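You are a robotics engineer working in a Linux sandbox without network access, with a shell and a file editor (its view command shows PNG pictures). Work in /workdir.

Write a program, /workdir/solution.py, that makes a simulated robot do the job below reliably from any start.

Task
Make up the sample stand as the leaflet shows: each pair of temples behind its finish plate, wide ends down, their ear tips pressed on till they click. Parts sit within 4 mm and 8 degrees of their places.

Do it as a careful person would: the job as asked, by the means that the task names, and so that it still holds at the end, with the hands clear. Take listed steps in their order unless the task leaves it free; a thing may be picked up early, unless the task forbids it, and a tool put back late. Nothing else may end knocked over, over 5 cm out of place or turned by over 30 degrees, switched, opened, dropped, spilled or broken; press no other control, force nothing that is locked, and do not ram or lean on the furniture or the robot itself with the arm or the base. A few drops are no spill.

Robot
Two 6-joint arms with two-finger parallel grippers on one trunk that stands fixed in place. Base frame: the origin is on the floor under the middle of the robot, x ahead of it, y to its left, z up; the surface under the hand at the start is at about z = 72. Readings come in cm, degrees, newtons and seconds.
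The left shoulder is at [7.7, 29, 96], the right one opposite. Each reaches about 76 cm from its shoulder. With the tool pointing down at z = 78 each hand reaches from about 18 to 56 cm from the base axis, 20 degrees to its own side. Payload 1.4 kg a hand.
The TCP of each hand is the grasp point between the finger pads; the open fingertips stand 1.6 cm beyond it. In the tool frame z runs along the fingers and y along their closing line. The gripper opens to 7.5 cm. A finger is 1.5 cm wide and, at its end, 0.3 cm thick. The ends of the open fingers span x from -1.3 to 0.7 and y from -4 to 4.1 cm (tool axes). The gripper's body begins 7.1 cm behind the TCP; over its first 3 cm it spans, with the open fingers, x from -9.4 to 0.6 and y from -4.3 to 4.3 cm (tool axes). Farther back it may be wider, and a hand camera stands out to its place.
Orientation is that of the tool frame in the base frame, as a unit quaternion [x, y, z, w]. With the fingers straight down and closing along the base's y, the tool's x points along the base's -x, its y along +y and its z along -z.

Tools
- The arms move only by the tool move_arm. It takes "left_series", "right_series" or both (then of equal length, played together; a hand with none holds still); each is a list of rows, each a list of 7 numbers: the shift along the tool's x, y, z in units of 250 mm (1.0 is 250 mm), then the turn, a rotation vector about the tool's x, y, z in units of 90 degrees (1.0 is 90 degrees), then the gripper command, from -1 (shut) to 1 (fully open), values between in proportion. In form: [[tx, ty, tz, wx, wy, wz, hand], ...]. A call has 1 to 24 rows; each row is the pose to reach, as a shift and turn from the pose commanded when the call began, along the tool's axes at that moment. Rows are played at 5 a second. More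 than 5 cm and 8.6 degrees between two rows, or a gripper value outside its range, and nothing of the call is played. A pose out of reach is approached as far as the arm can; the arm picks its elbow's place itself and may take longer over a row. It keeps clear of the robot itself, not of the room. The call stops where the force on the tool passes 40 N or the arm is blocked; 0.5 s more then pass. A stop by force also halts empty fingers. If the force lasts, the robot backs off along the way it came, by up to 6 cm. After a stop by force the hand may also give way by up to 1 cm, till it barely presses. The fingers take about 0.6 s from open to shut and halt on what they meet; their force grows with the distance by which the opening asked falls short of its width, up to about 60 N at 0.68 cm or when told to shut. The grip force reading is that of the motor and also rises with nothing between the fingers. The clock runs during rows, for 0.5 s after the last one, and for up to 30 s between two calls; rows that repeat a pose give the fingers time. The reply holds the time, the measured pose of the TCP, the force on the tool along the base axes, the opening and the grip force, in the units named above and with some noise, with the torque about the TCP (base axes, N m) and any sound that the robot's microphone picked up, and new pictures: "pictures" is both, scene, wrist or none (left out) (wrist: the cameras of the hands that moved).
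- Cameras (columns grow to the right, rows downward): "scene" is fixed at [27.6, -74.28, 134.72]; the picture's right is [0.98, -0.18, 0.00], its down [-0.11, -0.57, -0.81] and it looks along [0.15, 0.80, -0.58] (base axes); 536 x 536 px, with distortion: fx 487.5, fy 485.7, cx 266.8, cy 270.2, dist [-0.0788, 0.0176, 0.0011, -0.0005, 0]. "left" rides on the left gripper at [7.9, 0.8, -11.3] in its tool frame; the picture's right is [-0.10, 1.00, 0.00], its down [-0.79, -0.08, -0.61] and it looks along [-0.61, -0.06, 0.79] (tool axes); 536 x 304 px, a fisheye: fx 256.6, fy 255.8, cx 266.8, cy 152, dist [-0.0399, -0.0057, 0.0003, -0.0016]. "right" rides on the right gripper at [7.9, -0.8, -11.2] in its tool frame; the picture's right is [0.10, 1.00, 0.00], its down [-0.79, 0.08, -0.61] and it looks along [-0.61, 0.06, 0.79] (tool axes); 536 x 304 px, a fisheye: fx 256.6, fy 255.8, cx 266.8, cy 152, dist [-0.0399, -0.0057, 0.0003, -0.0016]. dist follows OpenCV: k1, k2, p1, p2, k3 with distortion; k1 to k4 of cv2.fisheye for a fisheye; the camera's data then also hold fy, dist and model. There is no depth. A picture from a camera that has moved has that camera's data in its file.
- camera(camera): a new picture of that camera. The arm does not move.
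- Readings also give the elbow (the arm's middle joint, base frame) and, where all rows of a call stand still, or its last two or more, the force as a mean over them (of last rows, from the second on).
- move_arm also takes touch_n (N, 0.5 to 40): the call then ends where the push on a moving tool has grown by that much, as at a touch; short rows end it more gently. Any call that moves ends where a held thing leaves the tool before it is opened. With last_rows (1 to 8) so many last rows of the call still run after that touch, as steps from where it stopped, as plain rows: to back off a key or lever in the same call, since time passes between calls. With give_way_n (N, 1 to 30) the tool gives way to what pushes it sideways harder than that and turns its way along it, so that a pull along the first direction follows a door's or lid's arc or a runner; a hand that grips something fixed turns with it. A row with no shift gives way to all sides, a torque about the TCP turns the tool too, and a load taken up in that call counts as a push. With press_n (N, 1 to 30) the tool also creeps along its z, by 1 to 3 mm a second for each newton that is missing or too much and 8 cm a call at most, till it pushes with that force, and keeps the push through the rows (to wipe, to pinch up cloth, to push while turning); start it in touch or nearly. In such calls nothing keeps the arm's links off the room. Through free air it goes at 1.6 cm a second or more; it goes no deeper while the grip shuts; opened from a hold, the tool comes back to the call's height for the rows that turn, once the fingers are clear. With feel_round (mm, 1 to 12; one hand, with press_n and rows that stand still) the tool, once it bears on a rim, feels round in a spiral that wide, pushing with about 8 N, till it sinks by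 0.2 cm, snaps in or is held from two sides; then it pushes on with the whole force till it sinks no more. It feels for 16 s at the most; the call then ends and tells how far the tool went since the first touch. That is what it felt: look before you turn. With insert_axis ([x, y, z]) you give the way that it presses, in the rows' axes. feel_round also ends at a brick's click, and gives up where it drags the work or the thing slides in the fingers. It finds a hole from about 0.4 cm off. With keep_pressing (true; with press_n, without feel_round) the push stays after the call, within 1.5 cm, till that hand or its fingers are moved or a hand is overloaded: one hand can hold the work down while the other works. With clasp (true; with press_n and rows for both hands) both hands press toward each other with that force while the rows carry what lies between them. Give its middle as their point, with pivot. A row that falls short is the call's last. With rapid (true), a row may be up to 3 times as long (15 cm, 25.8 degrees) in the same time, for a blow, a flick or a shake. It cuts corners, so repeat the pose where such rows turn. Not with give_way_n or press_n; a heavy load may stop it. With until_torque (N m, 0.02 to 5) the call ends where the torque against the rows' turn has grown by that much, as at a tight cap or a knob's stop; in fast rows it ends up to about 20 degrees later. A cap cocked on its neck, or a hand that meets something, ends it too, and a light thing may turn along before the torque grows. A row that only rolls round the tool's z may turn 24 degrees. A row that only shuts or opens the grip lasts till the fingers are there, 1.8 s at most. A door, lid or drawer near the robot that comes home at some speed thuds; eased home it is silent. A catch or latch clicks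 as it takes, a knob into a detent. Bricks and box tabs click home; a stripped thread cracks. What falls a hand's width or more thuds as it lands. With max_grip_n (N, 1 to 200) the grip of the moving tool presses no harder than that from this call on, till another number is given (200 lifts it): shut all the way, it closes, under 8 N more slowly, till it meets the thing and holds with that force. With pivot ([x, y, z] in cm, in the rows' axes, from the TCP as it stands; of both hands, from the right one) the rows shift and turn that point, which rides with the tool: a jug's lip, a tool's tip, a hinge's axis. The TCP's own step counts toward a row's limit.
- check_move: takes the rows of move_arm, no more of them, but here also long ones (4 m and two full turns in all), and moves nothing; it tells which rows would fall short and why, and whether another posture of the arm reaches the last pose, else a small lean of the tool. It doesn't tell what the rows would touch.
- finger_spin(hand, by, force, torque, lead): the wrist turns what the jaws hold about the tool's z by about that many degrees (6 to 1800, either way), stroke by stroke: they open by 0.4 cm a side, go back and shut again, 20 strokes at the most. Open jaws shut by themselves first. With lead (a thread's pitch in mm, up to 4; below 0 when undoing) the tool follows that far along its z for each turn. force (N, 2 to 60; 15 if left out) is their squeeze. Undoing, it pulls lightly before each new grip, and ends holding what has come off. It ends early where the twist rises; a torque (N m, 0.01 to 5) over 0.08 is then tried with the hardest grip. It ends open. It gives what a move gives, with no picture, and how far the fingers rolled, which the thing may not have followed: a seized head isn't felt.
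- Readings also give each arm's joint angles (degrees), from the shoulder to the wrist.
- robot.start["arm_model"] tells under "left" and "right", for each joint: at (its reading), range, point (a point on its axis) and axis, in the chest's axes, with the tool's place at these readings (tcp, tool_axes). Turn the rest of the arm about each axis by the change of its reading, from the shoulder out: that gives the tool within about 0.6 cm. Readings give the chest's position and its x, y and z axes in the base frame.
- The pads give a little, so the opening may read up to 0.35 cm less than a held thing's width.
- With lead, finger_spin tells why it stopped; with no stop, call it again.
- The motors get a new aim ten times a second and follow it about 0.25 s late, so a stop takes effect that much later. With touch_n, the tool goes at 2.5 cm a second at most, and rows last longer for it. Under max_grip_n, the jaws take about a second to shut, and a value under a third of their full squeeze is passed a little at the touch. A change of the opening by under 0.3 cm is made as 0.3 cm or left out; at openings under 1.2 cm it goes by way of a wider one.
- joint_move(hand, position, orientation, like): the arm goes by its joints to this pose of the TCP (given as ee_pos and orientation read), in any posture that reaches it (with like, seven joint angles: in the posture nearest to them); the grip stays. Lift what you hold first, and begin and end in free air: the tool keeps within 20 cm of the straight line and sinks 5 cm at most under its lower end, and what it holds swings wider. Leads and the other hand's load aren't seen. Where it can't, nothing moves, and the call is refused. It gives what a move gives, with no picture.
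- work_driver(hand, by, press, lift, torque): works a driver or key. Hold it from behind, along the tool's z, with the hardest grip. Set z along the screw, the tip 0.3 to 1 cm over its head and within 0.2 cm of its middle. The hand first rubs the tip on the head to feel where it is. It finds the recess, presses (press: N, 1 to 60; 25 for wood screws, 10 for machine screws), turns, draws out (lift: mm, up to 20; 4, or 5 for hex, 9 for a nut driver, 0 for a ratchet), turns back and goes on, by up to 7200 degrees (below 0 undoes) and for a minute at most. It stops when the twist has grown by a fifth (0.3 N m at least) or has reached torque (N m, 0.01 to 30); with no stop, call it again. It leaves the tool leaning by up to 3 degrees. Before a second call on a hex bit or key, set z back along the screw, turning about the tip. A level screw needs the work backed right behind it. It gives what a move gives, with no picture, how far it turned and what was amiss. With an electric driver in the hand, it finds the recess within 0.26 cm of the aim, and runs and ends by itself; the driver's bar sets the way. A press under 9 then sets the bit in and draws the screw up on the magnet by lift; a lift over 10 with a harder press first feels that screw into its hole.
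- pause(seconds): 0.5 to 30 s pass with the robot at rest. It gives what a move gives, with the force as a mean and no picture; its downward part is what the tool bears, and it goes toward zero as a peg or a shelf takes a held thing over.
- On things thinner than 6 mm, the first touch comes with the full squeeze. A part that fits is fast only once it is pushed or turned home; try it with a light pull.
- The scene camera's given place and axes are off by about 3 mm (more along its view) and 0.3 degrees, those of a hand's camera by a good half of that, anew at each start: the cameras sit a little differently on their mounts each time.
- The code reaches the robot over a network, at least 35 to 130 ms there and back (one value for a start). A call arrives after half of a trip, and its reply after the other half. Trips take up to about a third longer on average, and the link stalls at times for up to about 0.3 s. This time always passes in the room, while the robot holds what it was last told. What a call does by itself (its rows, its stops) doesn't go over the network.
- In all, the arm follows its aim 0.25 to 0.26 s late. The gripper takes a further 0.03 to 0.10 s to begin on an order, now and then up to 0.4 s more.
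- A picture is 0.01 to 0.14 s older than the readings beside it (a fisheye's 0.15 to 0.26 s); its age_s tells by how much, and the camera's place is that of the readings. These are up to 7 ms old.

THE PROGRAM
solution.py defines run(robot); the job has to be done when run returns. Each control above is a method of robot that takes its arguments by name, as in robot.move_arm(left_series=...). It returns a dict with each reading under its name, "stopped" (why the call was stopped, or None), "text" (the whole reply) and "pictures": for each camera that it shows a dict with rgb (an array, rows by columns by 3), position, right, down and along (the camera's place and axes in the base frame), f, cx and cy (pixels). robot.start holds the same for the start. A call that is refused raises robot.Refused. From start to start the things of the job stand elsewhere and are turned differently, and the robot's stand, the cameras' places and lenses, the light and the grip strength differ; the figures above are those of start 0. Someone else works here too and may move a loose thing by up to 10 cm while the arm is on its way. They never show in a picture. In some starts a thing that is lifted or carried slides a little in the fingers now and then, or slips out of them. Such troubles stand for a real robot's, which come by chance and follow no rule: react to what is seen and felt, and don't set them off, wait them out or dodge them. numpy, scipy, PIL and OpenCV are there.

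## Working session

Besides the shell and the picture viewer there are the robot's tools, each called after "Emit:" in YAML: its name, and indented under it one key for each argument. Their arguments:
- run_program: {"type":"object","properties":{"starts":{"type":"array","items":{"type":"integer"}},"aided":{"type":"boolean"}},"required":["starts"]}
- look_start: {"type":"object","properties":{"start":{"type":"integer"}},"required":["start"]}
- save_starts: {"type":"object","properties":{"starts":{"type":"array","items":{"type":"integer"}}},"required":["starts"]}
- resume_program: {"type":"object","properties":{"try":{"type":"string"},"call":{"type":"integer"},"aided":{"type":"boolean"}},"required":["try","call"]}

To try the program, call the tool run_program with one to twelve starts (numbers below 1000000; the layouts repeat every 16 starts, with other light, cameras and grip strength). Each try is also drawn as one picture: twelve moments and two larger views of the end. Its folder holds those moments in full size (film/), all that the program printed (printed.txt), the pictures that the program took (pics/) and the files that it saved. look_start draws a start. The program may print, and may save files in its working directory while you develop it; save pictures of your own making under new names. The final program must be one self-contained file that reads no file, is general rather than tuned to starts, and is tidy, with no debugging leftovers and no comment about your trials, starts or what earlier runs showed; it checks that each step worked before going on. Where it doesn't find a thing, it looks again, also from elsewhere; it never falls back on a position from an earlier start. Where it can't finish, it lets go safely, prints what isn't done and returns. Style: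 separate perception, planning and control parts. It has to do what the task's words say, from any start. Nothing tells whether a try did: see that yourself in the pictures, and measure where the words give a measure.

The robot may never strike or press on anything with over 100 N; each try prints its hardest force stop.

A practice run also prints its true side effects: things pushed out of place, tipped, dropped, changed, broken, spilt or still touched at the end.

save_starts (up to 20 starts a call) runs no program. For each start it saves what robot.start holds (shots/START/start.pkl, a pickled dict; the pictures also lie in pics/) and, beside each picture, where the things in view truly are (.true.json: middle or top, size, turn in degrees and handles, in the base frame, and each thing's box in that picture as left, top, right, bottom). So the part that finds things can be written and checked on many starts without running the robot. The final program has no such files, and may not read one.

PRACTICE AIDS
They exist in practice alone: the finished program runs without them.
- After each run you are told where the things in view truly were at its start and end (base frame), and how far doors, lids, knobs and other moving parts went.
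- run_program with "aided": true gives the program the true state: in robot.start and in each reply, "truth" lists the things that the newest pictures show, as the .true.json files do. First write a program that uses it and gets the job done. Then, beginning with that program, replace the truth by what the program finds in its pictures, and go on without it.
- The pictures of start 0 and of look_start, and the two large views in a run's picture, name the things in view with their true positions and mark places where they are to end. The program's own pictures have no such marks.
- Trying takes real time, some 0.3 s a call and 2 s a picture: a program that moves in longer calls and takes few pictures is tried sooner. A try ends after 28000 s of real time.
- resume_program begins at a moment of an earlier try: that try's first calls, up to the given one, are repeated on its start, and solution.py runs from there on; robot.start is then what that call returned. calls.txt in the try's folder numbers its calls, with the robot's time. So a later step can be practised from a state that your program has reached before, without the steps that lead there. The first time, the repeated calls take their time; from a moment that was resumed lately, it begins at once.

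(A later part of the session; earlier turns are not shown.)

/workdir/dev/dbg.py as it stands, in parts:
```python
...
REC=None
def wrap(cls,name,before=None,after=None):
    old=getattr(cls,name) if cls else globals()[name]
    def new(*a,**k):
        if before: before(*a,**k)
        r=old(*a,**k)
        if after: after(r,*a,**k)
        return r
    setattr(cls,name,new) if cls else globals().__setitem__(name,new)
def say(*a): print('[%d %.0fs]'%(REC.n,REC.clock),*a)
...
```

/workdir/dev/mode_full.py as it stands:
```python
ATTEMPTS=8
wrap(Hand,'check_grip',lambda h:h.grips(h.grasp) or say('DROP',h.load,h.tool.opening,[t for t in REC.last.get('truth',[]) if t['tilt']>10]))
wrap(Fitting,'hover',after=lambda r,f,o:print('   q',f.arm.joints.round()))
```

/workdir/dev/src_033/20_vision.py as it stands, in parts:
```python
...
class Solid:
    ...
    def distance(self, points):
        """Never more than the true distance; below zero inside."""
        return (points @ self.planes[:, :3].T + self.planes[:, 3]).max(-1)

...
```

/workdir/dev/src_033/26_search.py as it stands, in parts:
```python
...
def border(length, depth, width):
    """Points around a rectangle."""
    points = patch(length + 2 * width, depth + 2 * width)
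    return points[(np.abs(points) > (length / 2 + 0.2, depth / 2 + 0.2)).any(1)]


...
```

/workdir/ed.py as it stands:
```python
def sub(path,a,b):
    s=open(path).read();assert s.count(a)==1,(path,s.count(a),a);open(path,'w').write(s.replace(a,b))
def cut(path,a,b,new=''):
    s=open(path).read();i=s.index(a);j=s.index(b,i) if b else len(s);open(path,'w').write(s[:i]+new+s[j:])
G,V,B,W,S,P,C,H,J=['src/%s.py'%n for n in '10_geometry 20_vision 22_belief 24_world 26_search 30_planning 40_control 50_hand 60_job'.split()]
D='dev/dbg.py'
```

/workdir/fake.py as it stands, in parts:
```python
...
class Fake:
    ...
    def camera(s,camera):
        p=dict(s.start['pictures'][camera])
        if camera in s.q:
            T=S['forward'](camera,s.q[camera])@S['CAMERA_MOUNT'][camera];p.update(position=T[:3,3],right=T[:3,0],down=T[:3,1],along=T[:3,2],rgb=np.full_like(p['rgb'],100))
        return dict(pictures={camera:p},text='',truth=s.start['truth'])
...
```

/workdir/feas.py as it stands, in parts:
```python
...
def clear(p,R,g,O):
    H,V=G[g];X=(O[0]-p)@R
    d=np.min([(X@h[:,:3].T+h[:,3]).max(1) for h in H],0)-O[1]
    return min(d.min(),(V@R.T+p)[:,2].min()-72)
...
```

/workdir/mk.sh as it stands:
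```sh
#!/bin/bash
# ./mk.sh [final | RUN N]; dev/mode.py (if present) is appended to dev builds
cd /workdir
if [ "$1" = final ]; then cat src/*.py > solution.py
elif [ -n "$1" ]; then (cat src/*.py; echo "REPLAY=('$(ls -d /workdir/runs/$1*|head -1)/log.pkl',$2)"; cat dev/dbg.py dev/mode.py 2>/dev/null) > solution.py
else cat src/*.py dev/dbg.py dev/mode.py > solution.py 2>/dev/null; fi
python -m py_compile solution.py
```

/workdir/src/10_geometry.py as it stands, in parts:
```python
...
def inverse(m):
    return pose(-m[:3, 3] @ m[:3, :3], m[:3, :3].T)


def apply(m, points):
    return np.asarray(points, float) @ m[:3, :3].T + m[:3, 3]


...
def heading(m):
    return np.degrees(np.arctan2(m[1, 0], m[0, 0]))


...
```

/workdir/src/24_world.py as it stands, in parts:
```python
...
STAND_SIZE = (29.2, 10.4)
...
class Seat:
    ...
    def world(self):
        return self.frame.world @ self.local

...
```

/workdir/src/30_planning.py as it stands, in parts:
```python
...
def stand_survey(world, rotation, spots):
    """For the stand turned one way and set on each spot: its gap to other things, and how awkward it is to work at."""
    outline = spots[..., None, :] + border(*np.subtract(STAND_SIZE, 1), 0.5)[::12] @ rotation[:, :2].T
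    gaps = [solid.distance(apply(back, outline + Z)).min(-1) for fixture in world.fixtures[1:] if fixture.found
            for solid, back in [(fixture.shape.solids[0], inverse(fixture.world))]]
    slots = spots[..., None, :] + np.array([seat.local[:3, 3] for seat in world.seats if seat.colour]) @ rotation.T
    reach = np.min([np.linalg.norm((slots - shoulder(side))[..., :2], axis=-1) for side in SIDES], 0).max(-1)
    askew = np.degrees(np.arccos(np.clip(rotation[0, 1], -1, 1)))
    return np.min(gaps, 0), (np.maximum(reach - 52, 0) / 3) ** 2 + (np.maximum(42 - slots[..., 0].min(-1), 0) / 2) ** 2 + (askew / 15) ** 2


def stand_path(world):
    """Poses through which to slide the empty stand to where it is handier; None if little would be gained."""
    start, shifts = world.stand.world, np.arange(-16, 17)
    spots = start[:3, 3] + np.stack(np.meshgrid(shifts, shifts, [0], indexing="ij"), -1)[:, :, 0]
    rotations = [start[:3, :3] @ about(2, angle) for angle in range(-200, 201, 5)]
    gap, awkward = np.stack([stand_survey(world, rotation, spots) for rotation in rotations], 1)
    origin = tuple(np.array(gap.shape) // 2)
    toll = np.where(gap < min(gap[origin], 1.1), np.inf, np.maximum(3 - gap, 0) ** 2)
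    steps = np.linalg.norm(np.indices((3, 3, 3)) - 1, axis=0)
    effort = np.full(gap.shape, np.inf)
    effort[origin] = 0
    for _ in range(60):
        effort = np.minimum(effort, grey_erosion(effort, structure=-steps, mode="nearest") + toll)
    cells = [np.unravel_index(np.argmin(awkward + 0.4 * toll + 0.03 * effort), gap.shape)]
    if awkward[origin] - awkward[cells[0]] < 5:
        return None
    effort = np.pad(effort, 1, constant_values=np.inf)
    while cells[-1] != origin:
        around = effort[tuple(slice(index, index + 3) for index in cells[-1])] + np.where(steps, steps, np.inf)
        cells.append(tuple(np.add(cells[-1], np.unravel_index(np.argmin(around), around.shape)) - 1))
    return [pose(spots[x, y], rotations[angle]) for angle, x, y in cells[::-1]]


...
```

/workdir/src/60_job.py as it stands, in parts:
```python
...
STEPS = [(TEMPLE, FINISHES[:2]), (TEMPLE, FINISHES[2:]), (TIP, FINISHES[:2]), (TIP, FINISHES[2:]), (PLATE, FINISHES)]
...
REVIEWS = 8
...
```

View /workdir/v/a.png

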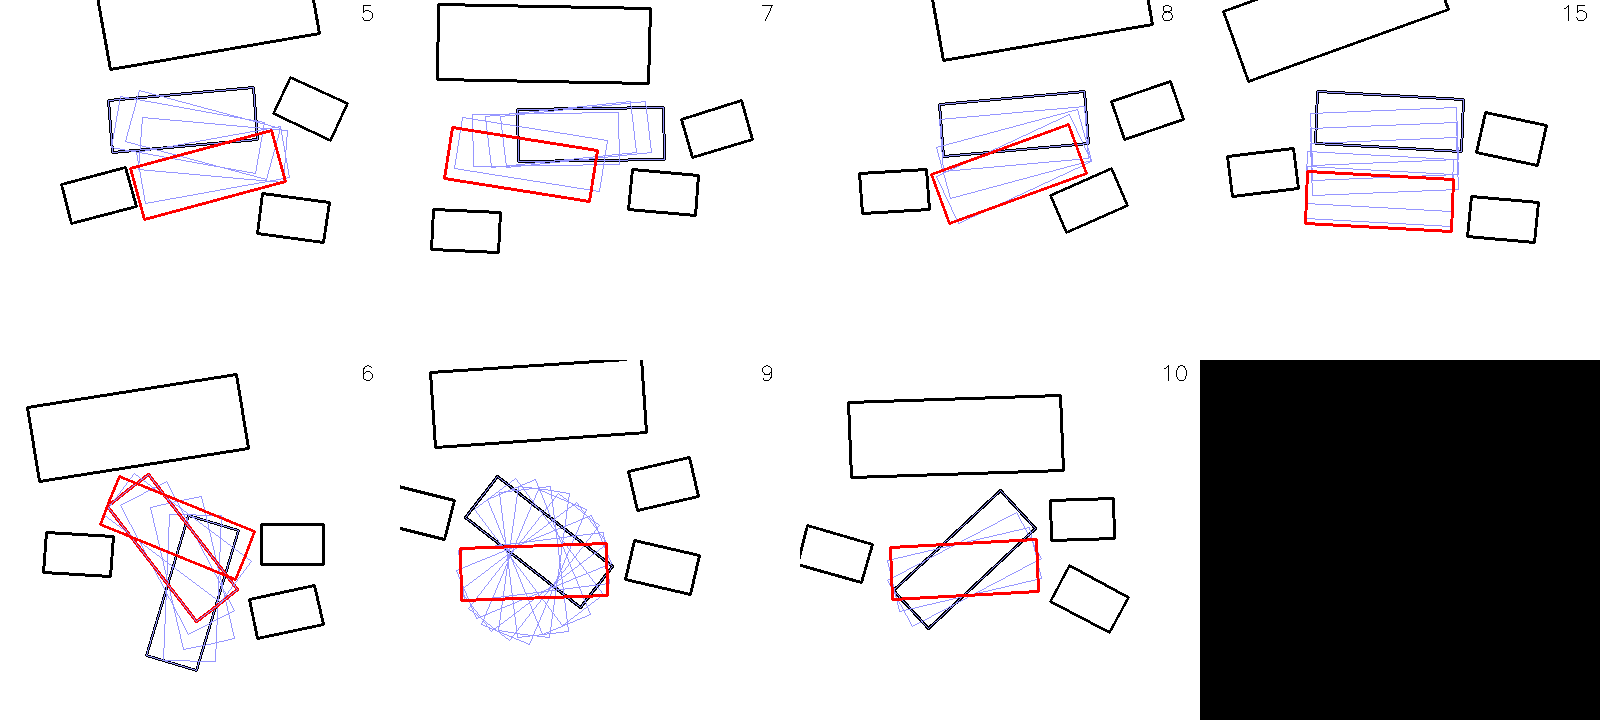

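```bash
cd /workdir && cat > /tmp/e.py <<'E'
from ed import *
sub(P,'''    outline = spots[..., None, :] + border(*np.subtract(STAND_SIZE, 1), 0.5)[::12] @ rotation[:, :2].T
    gaps = [solid.distance(apply(back, outline + Z)).min(-1) for fixture in world.fixtures[1:] if fixture.found
            for solid, back in [(fixture.shape.solids[0], inverse(fixture.world))]]
''','''    ring = np.array([(1, 1), (-1, 1), (-1, -1), (1, -1)]) * STAND_SIZE / 2
    outline = spots[..., None, :] + np.vstack(np.linspace(ring, np.roll(ring, 1, 0), 20)) @ rotation[:, :2].T + Z / 2
    gaps = [fixture.shape.solids[0].distance(apply(inverse(fixture.world), outline)).min(-1)
            for fixture in world.fixtures if fixture.found and fixture is not world.stand]
''')
sub(P,'np.maximum(42 - slots','np.maximum(39 - slots')
sub(P,'min(gap[origin], 1.1), np.inf, np.maximum(3 - gap, 0) ** 2)','min(gap[origin], 1.4), np.inf, np.maximum(3.5 - gap, 0) ** 2)')
sub(P,'awkward + 0.4 * toll + 0.03 * effort','awkward + 0.6 * toll + 0.03 * effort')
E
PYTHONPATH=. python /tmp/e.py; timeout 550 python t67.py 5 7 8 15 6 9 10 13
cp dev/mode.py dev/mode_full.py; sed -i '/forget_places/d' dev/mode_full.py
cat > dev/mode.py <<'E'
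ATTEMPTS=3;STEPS=[];REVIEWS=0
def _st(): return [(t['centre'][:2],t['yaw'],t['tilt']) for t in REC.last.get('truth',[]) if t['name']=='sample stand']
ON=[]
wrap(Hand,'drag',lambda h,p:ON.append(h),lambda r,h,p:ON.clear())
wrap(Arm,'play',after=lambda r,a,*x,**k:ON and say('  drag',apply(a.tool.world,FINGER_CORNER),'w',a.tool.opening,'F',REC.last[a.side+'_wrist_force']))
wrap(Arm,'press',after=lambda r,a,*x:(say('  pressed',apply(inverse(a.world.stand.world)@a.tool.world,FINGER_CORNER),'w',a.tool.opening),REC.camera(camera=a.side),say(_st())))
wrap(Job,'get_bearings',after=lambda r,J:say('bearings',np.r_[J.world.stand.world[:2,3],heading(J.world.stand.world)],_st()))
E
./mk.sh
```

```text
5 13 [ 54.   -2.6 -75. ] ('left', 3.0, 42, 13)
5 stay 3.2s
7 17 [ 54.1  17.8 -99. ] ('left', 3.0, 42, 14)
7 11 [ 54.1  24.8 -94. ] None
8 8 [ 56.2  -4.8 -70. ] ('right', 3.0, 42, 8)
8 29 [ 40.2   5.2 -85. ] ('right', 3.0, 30, 4)
8 26 [ 40.2   5.2 -85. ] None
15 17 [ 47.7   3.1 -93. ] ('left', 3.0, 42, 17)
15 stay 3.1s
6 25 [ 38.4   7.5 -87. ] ('right', 5.2, 24, 25)
6 stay 3.1s
9 29 [ 42.6  14.2 -88. ] ('left', 5.2, 0, 29)
9 stay 3.1s
10 9 [ 47.1   7.1 -87. ] ('left', 5.2, 12, 9)
10 stay 2.9s
13 stay 3.1s
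```

Emit:
run_program:
  starts: [85,103,72,95,86,106,89]
  aided: true

```text
start 85: the program ran to its end; ended at 342 s after 151 calls; force stops 0; side effects: none; picture: runs/034_start85/film.png
truly, at the start (base frame, cm): sample stand middle [64.0, 3.4, 73.9], turned -85.0 degrees; gold finish plate middle [69.2, -20.5, 74.8], turned -115.0 degrees; gold temple middle [50.4, 22.3, 78.4], turned -75.0 degrees; gold temple middle [47.4, 18.1, 78.4], turned -75.0 degrees; nickel finish plate middle [65.6, -18.8, 74.8], turned -115.0 degrees; nickel temple middle [46.0, 24.4, 78.4], turned -75.0 degrees; nickel temple middle [52.1, 16.1, 78.4], turned -75.0 degrees; copper finish plate middle [66.9, -25.3, 74.8], turned -115.0 degrees; copper temple middle [48.2, 15.1, 78.4], turned -75.0 degrees; copper temple middle [49.5, 25.4, 78.4], turned -75.0 degrees; black finish plate middle [63.3, -23.6, 74.8], turned -115.0 degrees; black temple middle [51.2, 19.2, 78.4], turned -75.0 degrees; black temple middle [46.9, 21.3, 78.4], turned -75.0 degrees; brown ear tip middle [42.6, -16.8, 76.0], turned -98.0 degrees; brown ear tip middle [46.1, -20.5, 76.0], turned -98.0 degrees; blue ear tip middle [47.0, -14.2, 76.0], turned -98.0 degrees
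truly, at the end (base frame, cm): sample stand middle [62.3, 3.8, 73.9], turned -95.0 degrees; gold finish plate middle [69.2, -20.5, 74.8], turned -115.0 degrees; gold temple middle [50.4, 22.3, 78.4], turned -75.0 degrees; nickel finish plate middle [65.6, -18.8, 74.8], turned -115.0 degrees; nickel temple middle [46.0, 24.4, 78.4], turned -75.0 degrees; nickel temple middle [52.1, 16.1, 78.4], turned -75.0 degrees; copper finish plate middle [66.9, -25.3, 74.8], turned -115.0 degrees; copper temple middle [48.2, 15.1, 78.4], turned -75.0 degrees; black finish plate middle [63.3, -23.6, 74.8], turned -115.0 degrees; black temple middle [51.2, 19.2, 78.4], turned -75.0 degrees; black temple middle [46.9, 21.3, 78.4], turned -75.0 degrees; brown ear tip middle [42.6, -16.8, 76.0], turned -98.0 degrees; brown ear tip middle [46.1, -20.5, 76.0], turned -98.0 degrees; blue ear tip middle [47.0, -14.2, 76.0], turned -98.0 degrees; blue ear tip middle [41.7, -23.1, 76.0], turned -98.0 degrees; green ear tip middle [43.0, -13.6, 76.0], turned -98.0 degrees
Giving up: too many attempts failed
Not done: gold temple, gold temple, gold plate, nickel temple, nickel temple, nickel plate, copper temple, copper temple, copper plate, black temple, black temple, black plate, blue ear tip, green ear tip, red ear tip, brown ear tip, brown ear tip, red ear tip, green ear tip, blue ear tip, the final check

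start 103: the program ran to its end; ended at 335 s after 143 calls; force stops 0; side effects: none; picture: runs/034_start103/film.png
truly, at the start (base frame, cm): sample stand middle [61.1, 1.8, 73.9], turned -89.0 degrees; gold finish plate middle [63.3, -20.2, 74.8], turned -73.0 degrees; gold temple middle [43.8, 28.3, 78.4], turned -93.0 degrees; gold temple middle [39.6, 25.3, 78.4], turned -93.0 degrees; nickel finish plate middle [59.5, -21.4, 74.8], turned -73.0 degrees; nickel temple middle [40.3, 31.6, 78.4], turned -93.0 degrees; nickel temple middle [43.5, 21.9, 78.4], turned -93.0 degrees; copper finish plate middle [64.8, -25.4, 74.8], turned -73.0 degrees; copper temple middle [39.5, 22.1, 78.4], turned -93.0 degrees; copper temple middle [44.0, 31.5, 78.4], turned -93.0 degrees; black finish plate middle [61.0, -26.6, 74.8], turned -73.0 degrees; black temple middle [43.6, 25.1, 78.4], turned -93.0 degrees; black temple middle [40.2, 28.4, 78.4], turned -93.0 degrees; brown ear tip middle [47.6, -11.0, 76.0], turned -95.0 degrees; brown ear tip middle [51.3, -14.5, 76.0], turned -95.0 degrees; blue ear tip middle [51.9, -8.1, 76.0], turned -95.0 degrees
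truly, at the end (base frame, cm): sample stand middle [61.2, 1.8, 73.9], turned -89.0 degrees; gold finish plate middle [63.3, -20.2, 74.8], turned -73.0 degrees; nickel finish plate middle [59.5, -21.4, 74.8], turned -73.0 degrees; nickel temple middle [40.3, 31.6, 78.4], turned -93.0 degrees; copper finish plate middle [64.8, -25.4, 74.8], turned -73.0 degrees; black finish plate middle [61.0, -26.6, 74.8], turned -73.0 degrees; black temple middle [40.2, 28.4, 78.4], turned -93.0 degrees; brown ear tip middle [47.6, -11.0, 76.0], turned -95.0 degrees; brown ear tip middle [51.3, -14.5, 76.0], turned -95.0 degrees; blue ear tip middle [51.9, -8.1, 76.0], turned -95.0 degrees; blue ear tip middle [47.0, -17.3, 76.0], turned -95.0 degrees; green ear tip middle [47.9, -7.8, 76.0], turned -95.0 degrees; green ear tip middle [51.6, -11.3, 76.0], turned -95.0 degrees; red ear tip middle [51.0, -17.7, 76.0], turned -95.0 degrees; red ear tip middle [47.3, -14.1, 76.0], turned -95.0 degrees; temple holder middle [41.9, 26.8, 73.6], turned -93.0 degrees
Giving up: too many attempts failed
Not done: gold temple, gold temple, gold plate, nickel temple, nickel temple, nickel plate, copper temple, copper temple, copper plate, black temple, black temple, black plate, blue ear tip, green ear tip, red ear tip, brown ear tip, brown ear tip, red ear tip, green ear tip, blue ear tip, the final check

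start 72: the program ran to its end; ended at 330 s after 165 calls; force stops 0; side effects: none; picture: runs/034_start72/film.png
truly, at the start (base frame, cm): sample stand middle [63.2, -2.8, 73.9], turned -85.0 degrees; gold finish plate middle [66.8, -26.3, 74.8], turned -71.0 degrees; gold temple middle [51.5, 22.8, 78.4], turned -86.0 degrees; gold temple middle [47.7, 19.4, 78.4], turned -86.0 degrees; nickel finish plate middle [63.1, -27.7, 74.8], turned -71.0 degrees; nickel temple middle [47.7, 25.8, 78.4], turned -86.0 degrees; nickel temple middle [51.9, 16.4, 78.4], turned -86.0 degrees; copper finish plate middle [68.6, -31.4, 74.8], turned -71.0 degrees; copper temple middle [47.9, 16.2, 78.4], turned -86.0 degrees; copper temple middle [51.3, 26.0, 78.4], turned -86.0 degrees; black finish plate middle [64.9, -32.8, 74.8], turned -71.0 degrees; black temple middle [51.7, 19.6, 78.4], turned -86.0 degrees; black temple middle [47.9, 22.6, 78.4], turned -86.0 degrees; brown ear tip middle [45.4, -17.1, 76.0], turned -67.0 degrees; brown ear tip middle [50.4, -18.5, 76.0], turned -67.0 degrees; blue ear tip middle [47.9, -12.6, 76.0], turned -67.0 degrees
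truly, at the end (base frame, cm): sample stand middle [56.4, -5.1, 73.9], turned -72.0 degrees; gold finish plate middle [66.8, -26.3, 74.8], turned -71.0 degrees; gold temple middle [51.5, 22.8, 78.4], turned -86.0 degrees; nickel finish plate middle [63.1, -27.7, 74.8], turned -71.0 degrees; nickel temple middle [47.7, 25.8, 78.4], turned -86.0 degrees; nickel temple middle [51.9, 16.4, 78.4], turned -86.0 degrees; copper finish plate middle [68.6, -31.4, 74.8], turned -71.0 degrees; copper temple middle [47.9, 16.2, 78.4], turned -86.0 degrees; copper temple middle [51.3, 26.0, 78.4], turned -86.0 degrees; black finish plate middle [64.9, -32.8, 74.8], turned -71.0 degrees; black temple middle [51.7, 19.6, 78.4], turned -86.0 degrees; black temple middle [47.9, 22.6, 78.4], turned -86.0 degrees; brown ear tip middle [45.4, -17.1, 76.0], turned -67.0 degrees; brown ear tip middle [50.4, -18.5, 76.0], turned -67.0 degrees; blue ear tip middle [47.9, -12.6, 76.0], turned -67.0 degrees; blue ear tip middle [47.9, -23.0, 76.0], turned -67.0 degrees
Giving up: too many attempts failed
Not done: gold temple, gold temple, gold plate, nickel temple, nickel temple, nickel plate, copper temple, copper temple, copper plate, black temple, black temple, black plate, blue ear tip, green ear tip, red ear tip, brown ear tip, brown ear tip, red ear tip, green ear tip, blue ear tip, the final check

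start 95: the program ran to its end; ended at 159 s after 73 calls; force stops 0; side effects: none; picture: runs/034_start95/film.png
truly, at the start (base frame, cm): sample stand middle [63.7, 2.1, 73.9], turned -93.0 degrees; gold finish plate middle [62.7, -20.1, 74.8], turned -102.0 degrees; gold temple middle [55.1, 29.2, 78.4], turned -83.0 degrees; gold temple middle [51.6, 25.5, 78.4], turned -83.0 degrees; nickel finish plate middle [58.8, -19.2, 74.8], turned -102.0 degrees; nickel temple middle [51.1, 31.9, 78.4], turned -83.0 degrees; nickel temple middle [55.9, 22.8, 78.4], turned -83.0 degrees; copper finish plate middle [61.6, -25.3, 74.8], turned -102.0 degrees; copper temple middle [52.0, 22.3, 78.4], turned -83.0 degrees; copper temple middle [54.8, 32.3, 78.4], turned -83.0 degrees; black finish plate middle [57.7, -24.5, 74.8], turned -102.0 degrees; black temple middle [55.5, 26.0, 78.4], turned -83.0 degrees; black temple middle [51.5, 28.7, 78.4], turned -83.0 degrees; brown ear tip middle [42.3, -18.8, 76.0], turned -95.0 degrees; brown ear tip middle [46.0, -22.4, 76.0], turned -95.0 degrees; blue ear tip middle [46.6, -16.0, 76.0], turned -95.0 degrees
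truly, at the end (base frame, cm): sample stand middle [47.8, 3.4, 73.9], turned -92.0 degrees; gold finish plate middle [62.7, -20.1, 74.8], turned -102.0 degrees; gold temple middle [55.1, 29.2, 78.4], turned -83.0 degrees; gold temple middle [51.6, 25.5, 78.4], turned -83.0 degrees; nickel finish plate middle [58.8, -19.2, 74.8], turned -102.0 degrees; nickel temple middle [51.1, 31.9, 78.4], turned -83.0 degrees; nickel temple middle [55.9, 22.8, 78.4], turned -83.0 degrees; copper finish plate middle [61.6, -25.3, 74.8], turned -102.0 degrees; copper temple middle [52.0, 22.3, 78.4], turned -83.0 degrees; copper temple middle [54.8, 32.3, 78.4], turned -83.0 degrees; black finish plate middle [57.7, -24.5, 74.8], turned -102.0 degrees; black temple middle [55.5, 26.0, 78.4], turned -83.0 degrees; black temple middle [51.5, 28.7, 78.4], turned -83.0 degrees; brown ear tip middle [42.3, -18.8, 76.0], turned -95.0 degrees; brown ear tip middle [46.0, -22.4, 76.0], turned -95.0 degrees; blue ear tip middle [46.6, -16.0, 76.0], turned -95.0 degrees
Giving up: a temple still leans in its slot
Not done: gold temple, gold temple, gold plate, nickel temple, nickel temple, nickel plate, copper temple, copper temple, copper plate, black temple, black temple, black plate, blue ear tip, green ear tip, red ear tip, brown ear tip, brown ear tip, red ear tip, green ear tip, blue ear tip, the final check

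start 86: the program ran to its end; ended at 157 s after 84 calls; force stops 0; side effects: none; picture: runs/034_start86/film.png
truly, at the start (base frame, cm): sample stand middle [41.4, 1.5, 73.9], turned 163.0 degrees; gold finish plate middle [53.1, -15.8, 74.8], turned -90.0 degrees; gold temple middle [51.1, 25.8, 78.4], turned -94.0 degrees; gold temple middle [46.9, 22.8, 78.4], turned -94.0 degrees; nickel finish plate middle [49.1, -15.8, 74.8], turned -90.0 degrees; nickel temple middle [47.7, 29.2, 78.4], turned -94.0 degrees; nickel temple middle [50.7, 19.4, 78.4], turned -94.0 degrees; copper finish plate middle [53.1, -21.2, 74.8], turned -90.0 degrees; copper temple middle [46.7, 19.6, 78.4], turned -94.0 degrees; copper temple middle [51.3, 29.0, 78.4], turned -94.0 degrees; black finish plate middle [49.1, -21.2, 74.8], turned -90.0 degrees; black temple middle [50.9, 22.6, 78.4], turned -94.0 degrees; black temple middle [47.5, 26.0, 78.4], turned -94.0 degrees; brown ear tip middle [35.3, -16.1, 76.0], turned -78.0 degrees; brown ear tip middle [39.9, -18.4, 76.0], turned -78.0 degrees; blue ear tip middle [38.5, -12.2, 76.0], turned -78.0 degrees
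truly, at the end (base frame, cm): sample stand middle [38.0, 8.3, 73.9], turned -85.0 degrees; gold finish plate middle [53.1, -15.8, 74.8], turned -90.0 degrees; gold temple middle [51.1, 25.8, 78.4], turned -94.0 degrees; gold temple middle [46.9, 22.8, 78.4], turned -94.0 degrees; nickel finish plate middle [49.1, -15.8, 74.8], turned -90.0 degrees; nickel temple middle [47.7, 29.2, 78.4], turned -94.0 degrees; nickel temple middle [50.7, 19.4, 78.4], turned -94.0 degrees; copper finish plate middle [53.1, -21.2, 74.8], turned -90.0 degrees; copper temple middle [46.7, 19.6, 78.4], turned -94.0 degrees; copper temple middle [51.3, 29.0, 78.4], turned -94.0 degrees; black finish plate middle [49.1, -21.2, 74.8], turned -90.0 degrees; black temple middle [50.9, 22.6, 78.4], turned -94.0 degrees; black temple middle [47.5, 26.0, 78.4], turned -94.0 degrees; brown ear tip middle [35.3, -16.1, 76.0], turned -78.0 degrees; brown ear tip middle [39.9, -18.4, 76.0], turned -78.0 degrees; blue ear tip middle [38.5, -12.2, 76.0], turned -78.0 degrees
Giving up: a temple still leans in its slot
Not done: gold temple, gold temple, gold plate, nickel temple, nickel temple, nickel plate, copper temple, copper temple, copper plate, black temple, black temple, black plate, blue ear tip, green ear tip, red ear tip, brown ear tip, brown ear tip, red ear tip, green ear tip, blue ear tip, the final check

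start 106: the program ran to its end; ended at 149 s after 68 calls; force stops 0; side effects: none; picture: runs/034_start106/film.png
truly, at the start (base frame, cm): sample stand middle [48.1, 7.1, 73.9], turned -47.0 degrees; gold finish plate middle [58.1, -13.7, 74.8], turned -88.0 degrees; gold temple middle [51.4, 34.1, 78.4], turned -106.0 degrees; gold temple middle [46.7, 32.1, 78.4], turned -106.0 degrees; nickel finish plate middle [54.1, -13.9, 74.8], turned -88.0 degrees; nickel temple middle [48.8, 38.2, 78.4], turned -106.0 degrees; nickel temple middle [49.7, 28.0, 78.4], turned -106.0 degrees; copper finish plate middle [58.2, -19.1, 74.8], turned -88.0 degrees; copper temple middle [45.8, 29.1, 78.4], turned -106.0 degrees; copper temple middle [52.3, 37.2, 78.4], turned -106.0 degrees; black finish plate middle [54.2, -19.3, 74.8], turned -88.0 degrees; black temple middle [50.5, 31.0, 78.4], turned -106.0 degrees; black temple middle [47.9, 35.1, 78.4], turned -106.0 degrees; brown ear tip middle [39.1, -15.5, 76.0], turned -118.0 degrees; brown ear tip middle [41.2, -20.2, 76.0], turned -118.0 degrees; blue ear tip middle [44.2, -14.6, 76.0], turned -118.0 degrees
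truly, at the end (base frame, cm): sample stand middle [47.3, 8.6, 73.9], turned -86.0 degrees; gold finish plate middle [58.1, -13.7, 74.8], turned -88.0 degrees; gold temple middle [51.4, 34.1, 78.4], turned -106.0 degrees; gold temple middle [46.7, 32.1, 78.4], turned -106.0 degrees; nickel finish plate middle [54.1, -13.9, 74.8], turned -88.0 degrees; nickel temple middle [48.8, 38.2, 78.4], turned -106.0 degrees; nickel temple middle [49.7, 28.0, 78.4], turned -106.0 degrees; copper finish plate middle [58.2, -19.1, 74.8], turned -88.0 degrees; copper temple middle [45.8, 29.1, 78.4], turned -106.0 degrees; copper temple middle [52.3, 37.2, 78.4], turned -106.0 degrees; black finish plate middle [54.2, -19.3, 74.8], turned -88.0 degrees; black temple middle [50.5, 31.0, 78.4], turned -106.0 degrees; black temple middle [47.9, 35.1, 78.4], turned -106.0 degrees; brown ear tip middle [39.1, -15.5, 76.0], turned -118.0 degrees; brown ear tip middle [41.2, -20.2, 76.0], turned -118.0 degrees; blue ear tip middle [44.2, -14.6, 76.0], turned -118.0 degrees
Giving up: a temple still leans in its slot
Not done: gold temple, gold temple, gold plate, nickel temple, nickel temple, nickel plate, copper temple, copper temple, copper plate, black temple, black temple, black plate, blue ear tip, green ear tip, red ear tip, brown ear tip, brown ear tip, red ear tip, green ear tip, blue ear tip, the final check

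start 89: the program ran to its end; ended at 164 s after 89 calls; force stops 0; side effects: none; picture: runs/034_start89/film.png
truly, at the start (base frame, cm): sample stand middle [51.6, 12.2, 73.9], turned 52.0 degrees; gold finish plate middle [64.5, -9.6, 74.8], turned -77.0 degrees; gold temple middle [59.8, 37.8, 78.4], turned -104.0 degrees; gold temple middle [55.1, 35.6, 78.4], turned -104.0 degrees; nickel finish plate middle [60.6, -10.5, 74.8], turned -77.0 degrees; nickel temple middle [57.0, 41.7, 78.4], turned -104.0 degrees; nickel temple middle [58.2, 31.5, 78.4], turned -104.0 degrees; copper finish plate middle [65.7, -14.9, 74.8], turned -77.0 degrees; copper temple middle [54.4, 32.5, 78.4], turned -104.0 degrees; copper temple middle [60.5, 40.9, 78.4], turned -104.0 degrees; black finish plate middle [61.8, -15.8, 74.8], turned -77.0 degrees; black temple middle [59.0, 34.6, 78.4], turned -104.0 degrees; black temple middle [56.2, 38.6, 78.4], turned -104.0 degrees; brown ear tip middle [44.9, -10.5, 76.0], turned -103.0 degrees; brown ear tip middle [48.1, -14.5, 76.0], turned -103.0 degrees; blue ear tip middle [49.5, -8.3, 76.0], turned -103.0 degrees
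truly, at the end (base frame, cm): sample stand middle [47.0, 13.4, 73.9], turned -86.0 degrees; gold finish plate middle [64.5, -9.6, 74.8], turned -77.0 degrees; gold temple middle [59.8, 37.8, 78.4], turned -104.0 degrees; gold temple middle [55.1, 35.6, 78.4], turned -104.0 degrees; nickel finish plate middle [60.6, -10.5, 74.8], turned -77.0 degrees; nickel temple middle [57.0, 41.7, 78.4], turned -104.0 degrees; nickel temple middle [58.2, 31.5, 78.4], turned -104.0 degrees; copper finish plate middle [65.7, -14.9, 74.8], turned -77.0 degrees; copper temple middle [54.4, 32.5, 78.4], turned -104.0 degrees; copper temple middle [60.5, 40.9, 78.4], turned -104.0 degrees; black finish plate middle [61.8, -15.8, 74.8], turned -77.0 degrees; black temple middle [59.0, 34.6, 78.4], turned -104.0 degrees; black temple middle [56.2, 38.6, 78.4], turned -104.0 degrees; brown ear tip middle [44.9, -10.5, 76.0], turned -103.0 degrees; brown ear tip middle [48.1, -14.5, 76.0], turned -103.0 degrees; blue ear tip middle [49.5, -8.3, 76.0], turned -103.0 degrees
Giving up: a temple still leans in its slot
Not done: gold temple, gold temple, gold plate, nickel temple, nickel temple, nickel plate, copper temple, copper temple, copper plate, black temple, black temple, black plate, blue ear tip, green ear tip, red ear tip, brown ear tip, brown ear tip, red ear tip, green ear tip, blue ear tip, the final check
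```

```bash
cd /workdir; ls runs | tail -15; wc -l src/*.py
```

```text
033_start110
033_start17
033_start72
033_start80
033_start85
033_start86
033_start95
033_start98
034_start103
034_start106
034_start72
034_start85
034_start86
034_start89
034_start95
   155 src/10_geometry.py
   324 src/20_vision.py
   178 src/22_belief.py
   373 src/24_world.py
   198 src/26_search.py
   367 src/30_planning.py
   166 src/40_control.py
   375 src/50_hand.py
   223 src/60_job.py
  2359 total
```

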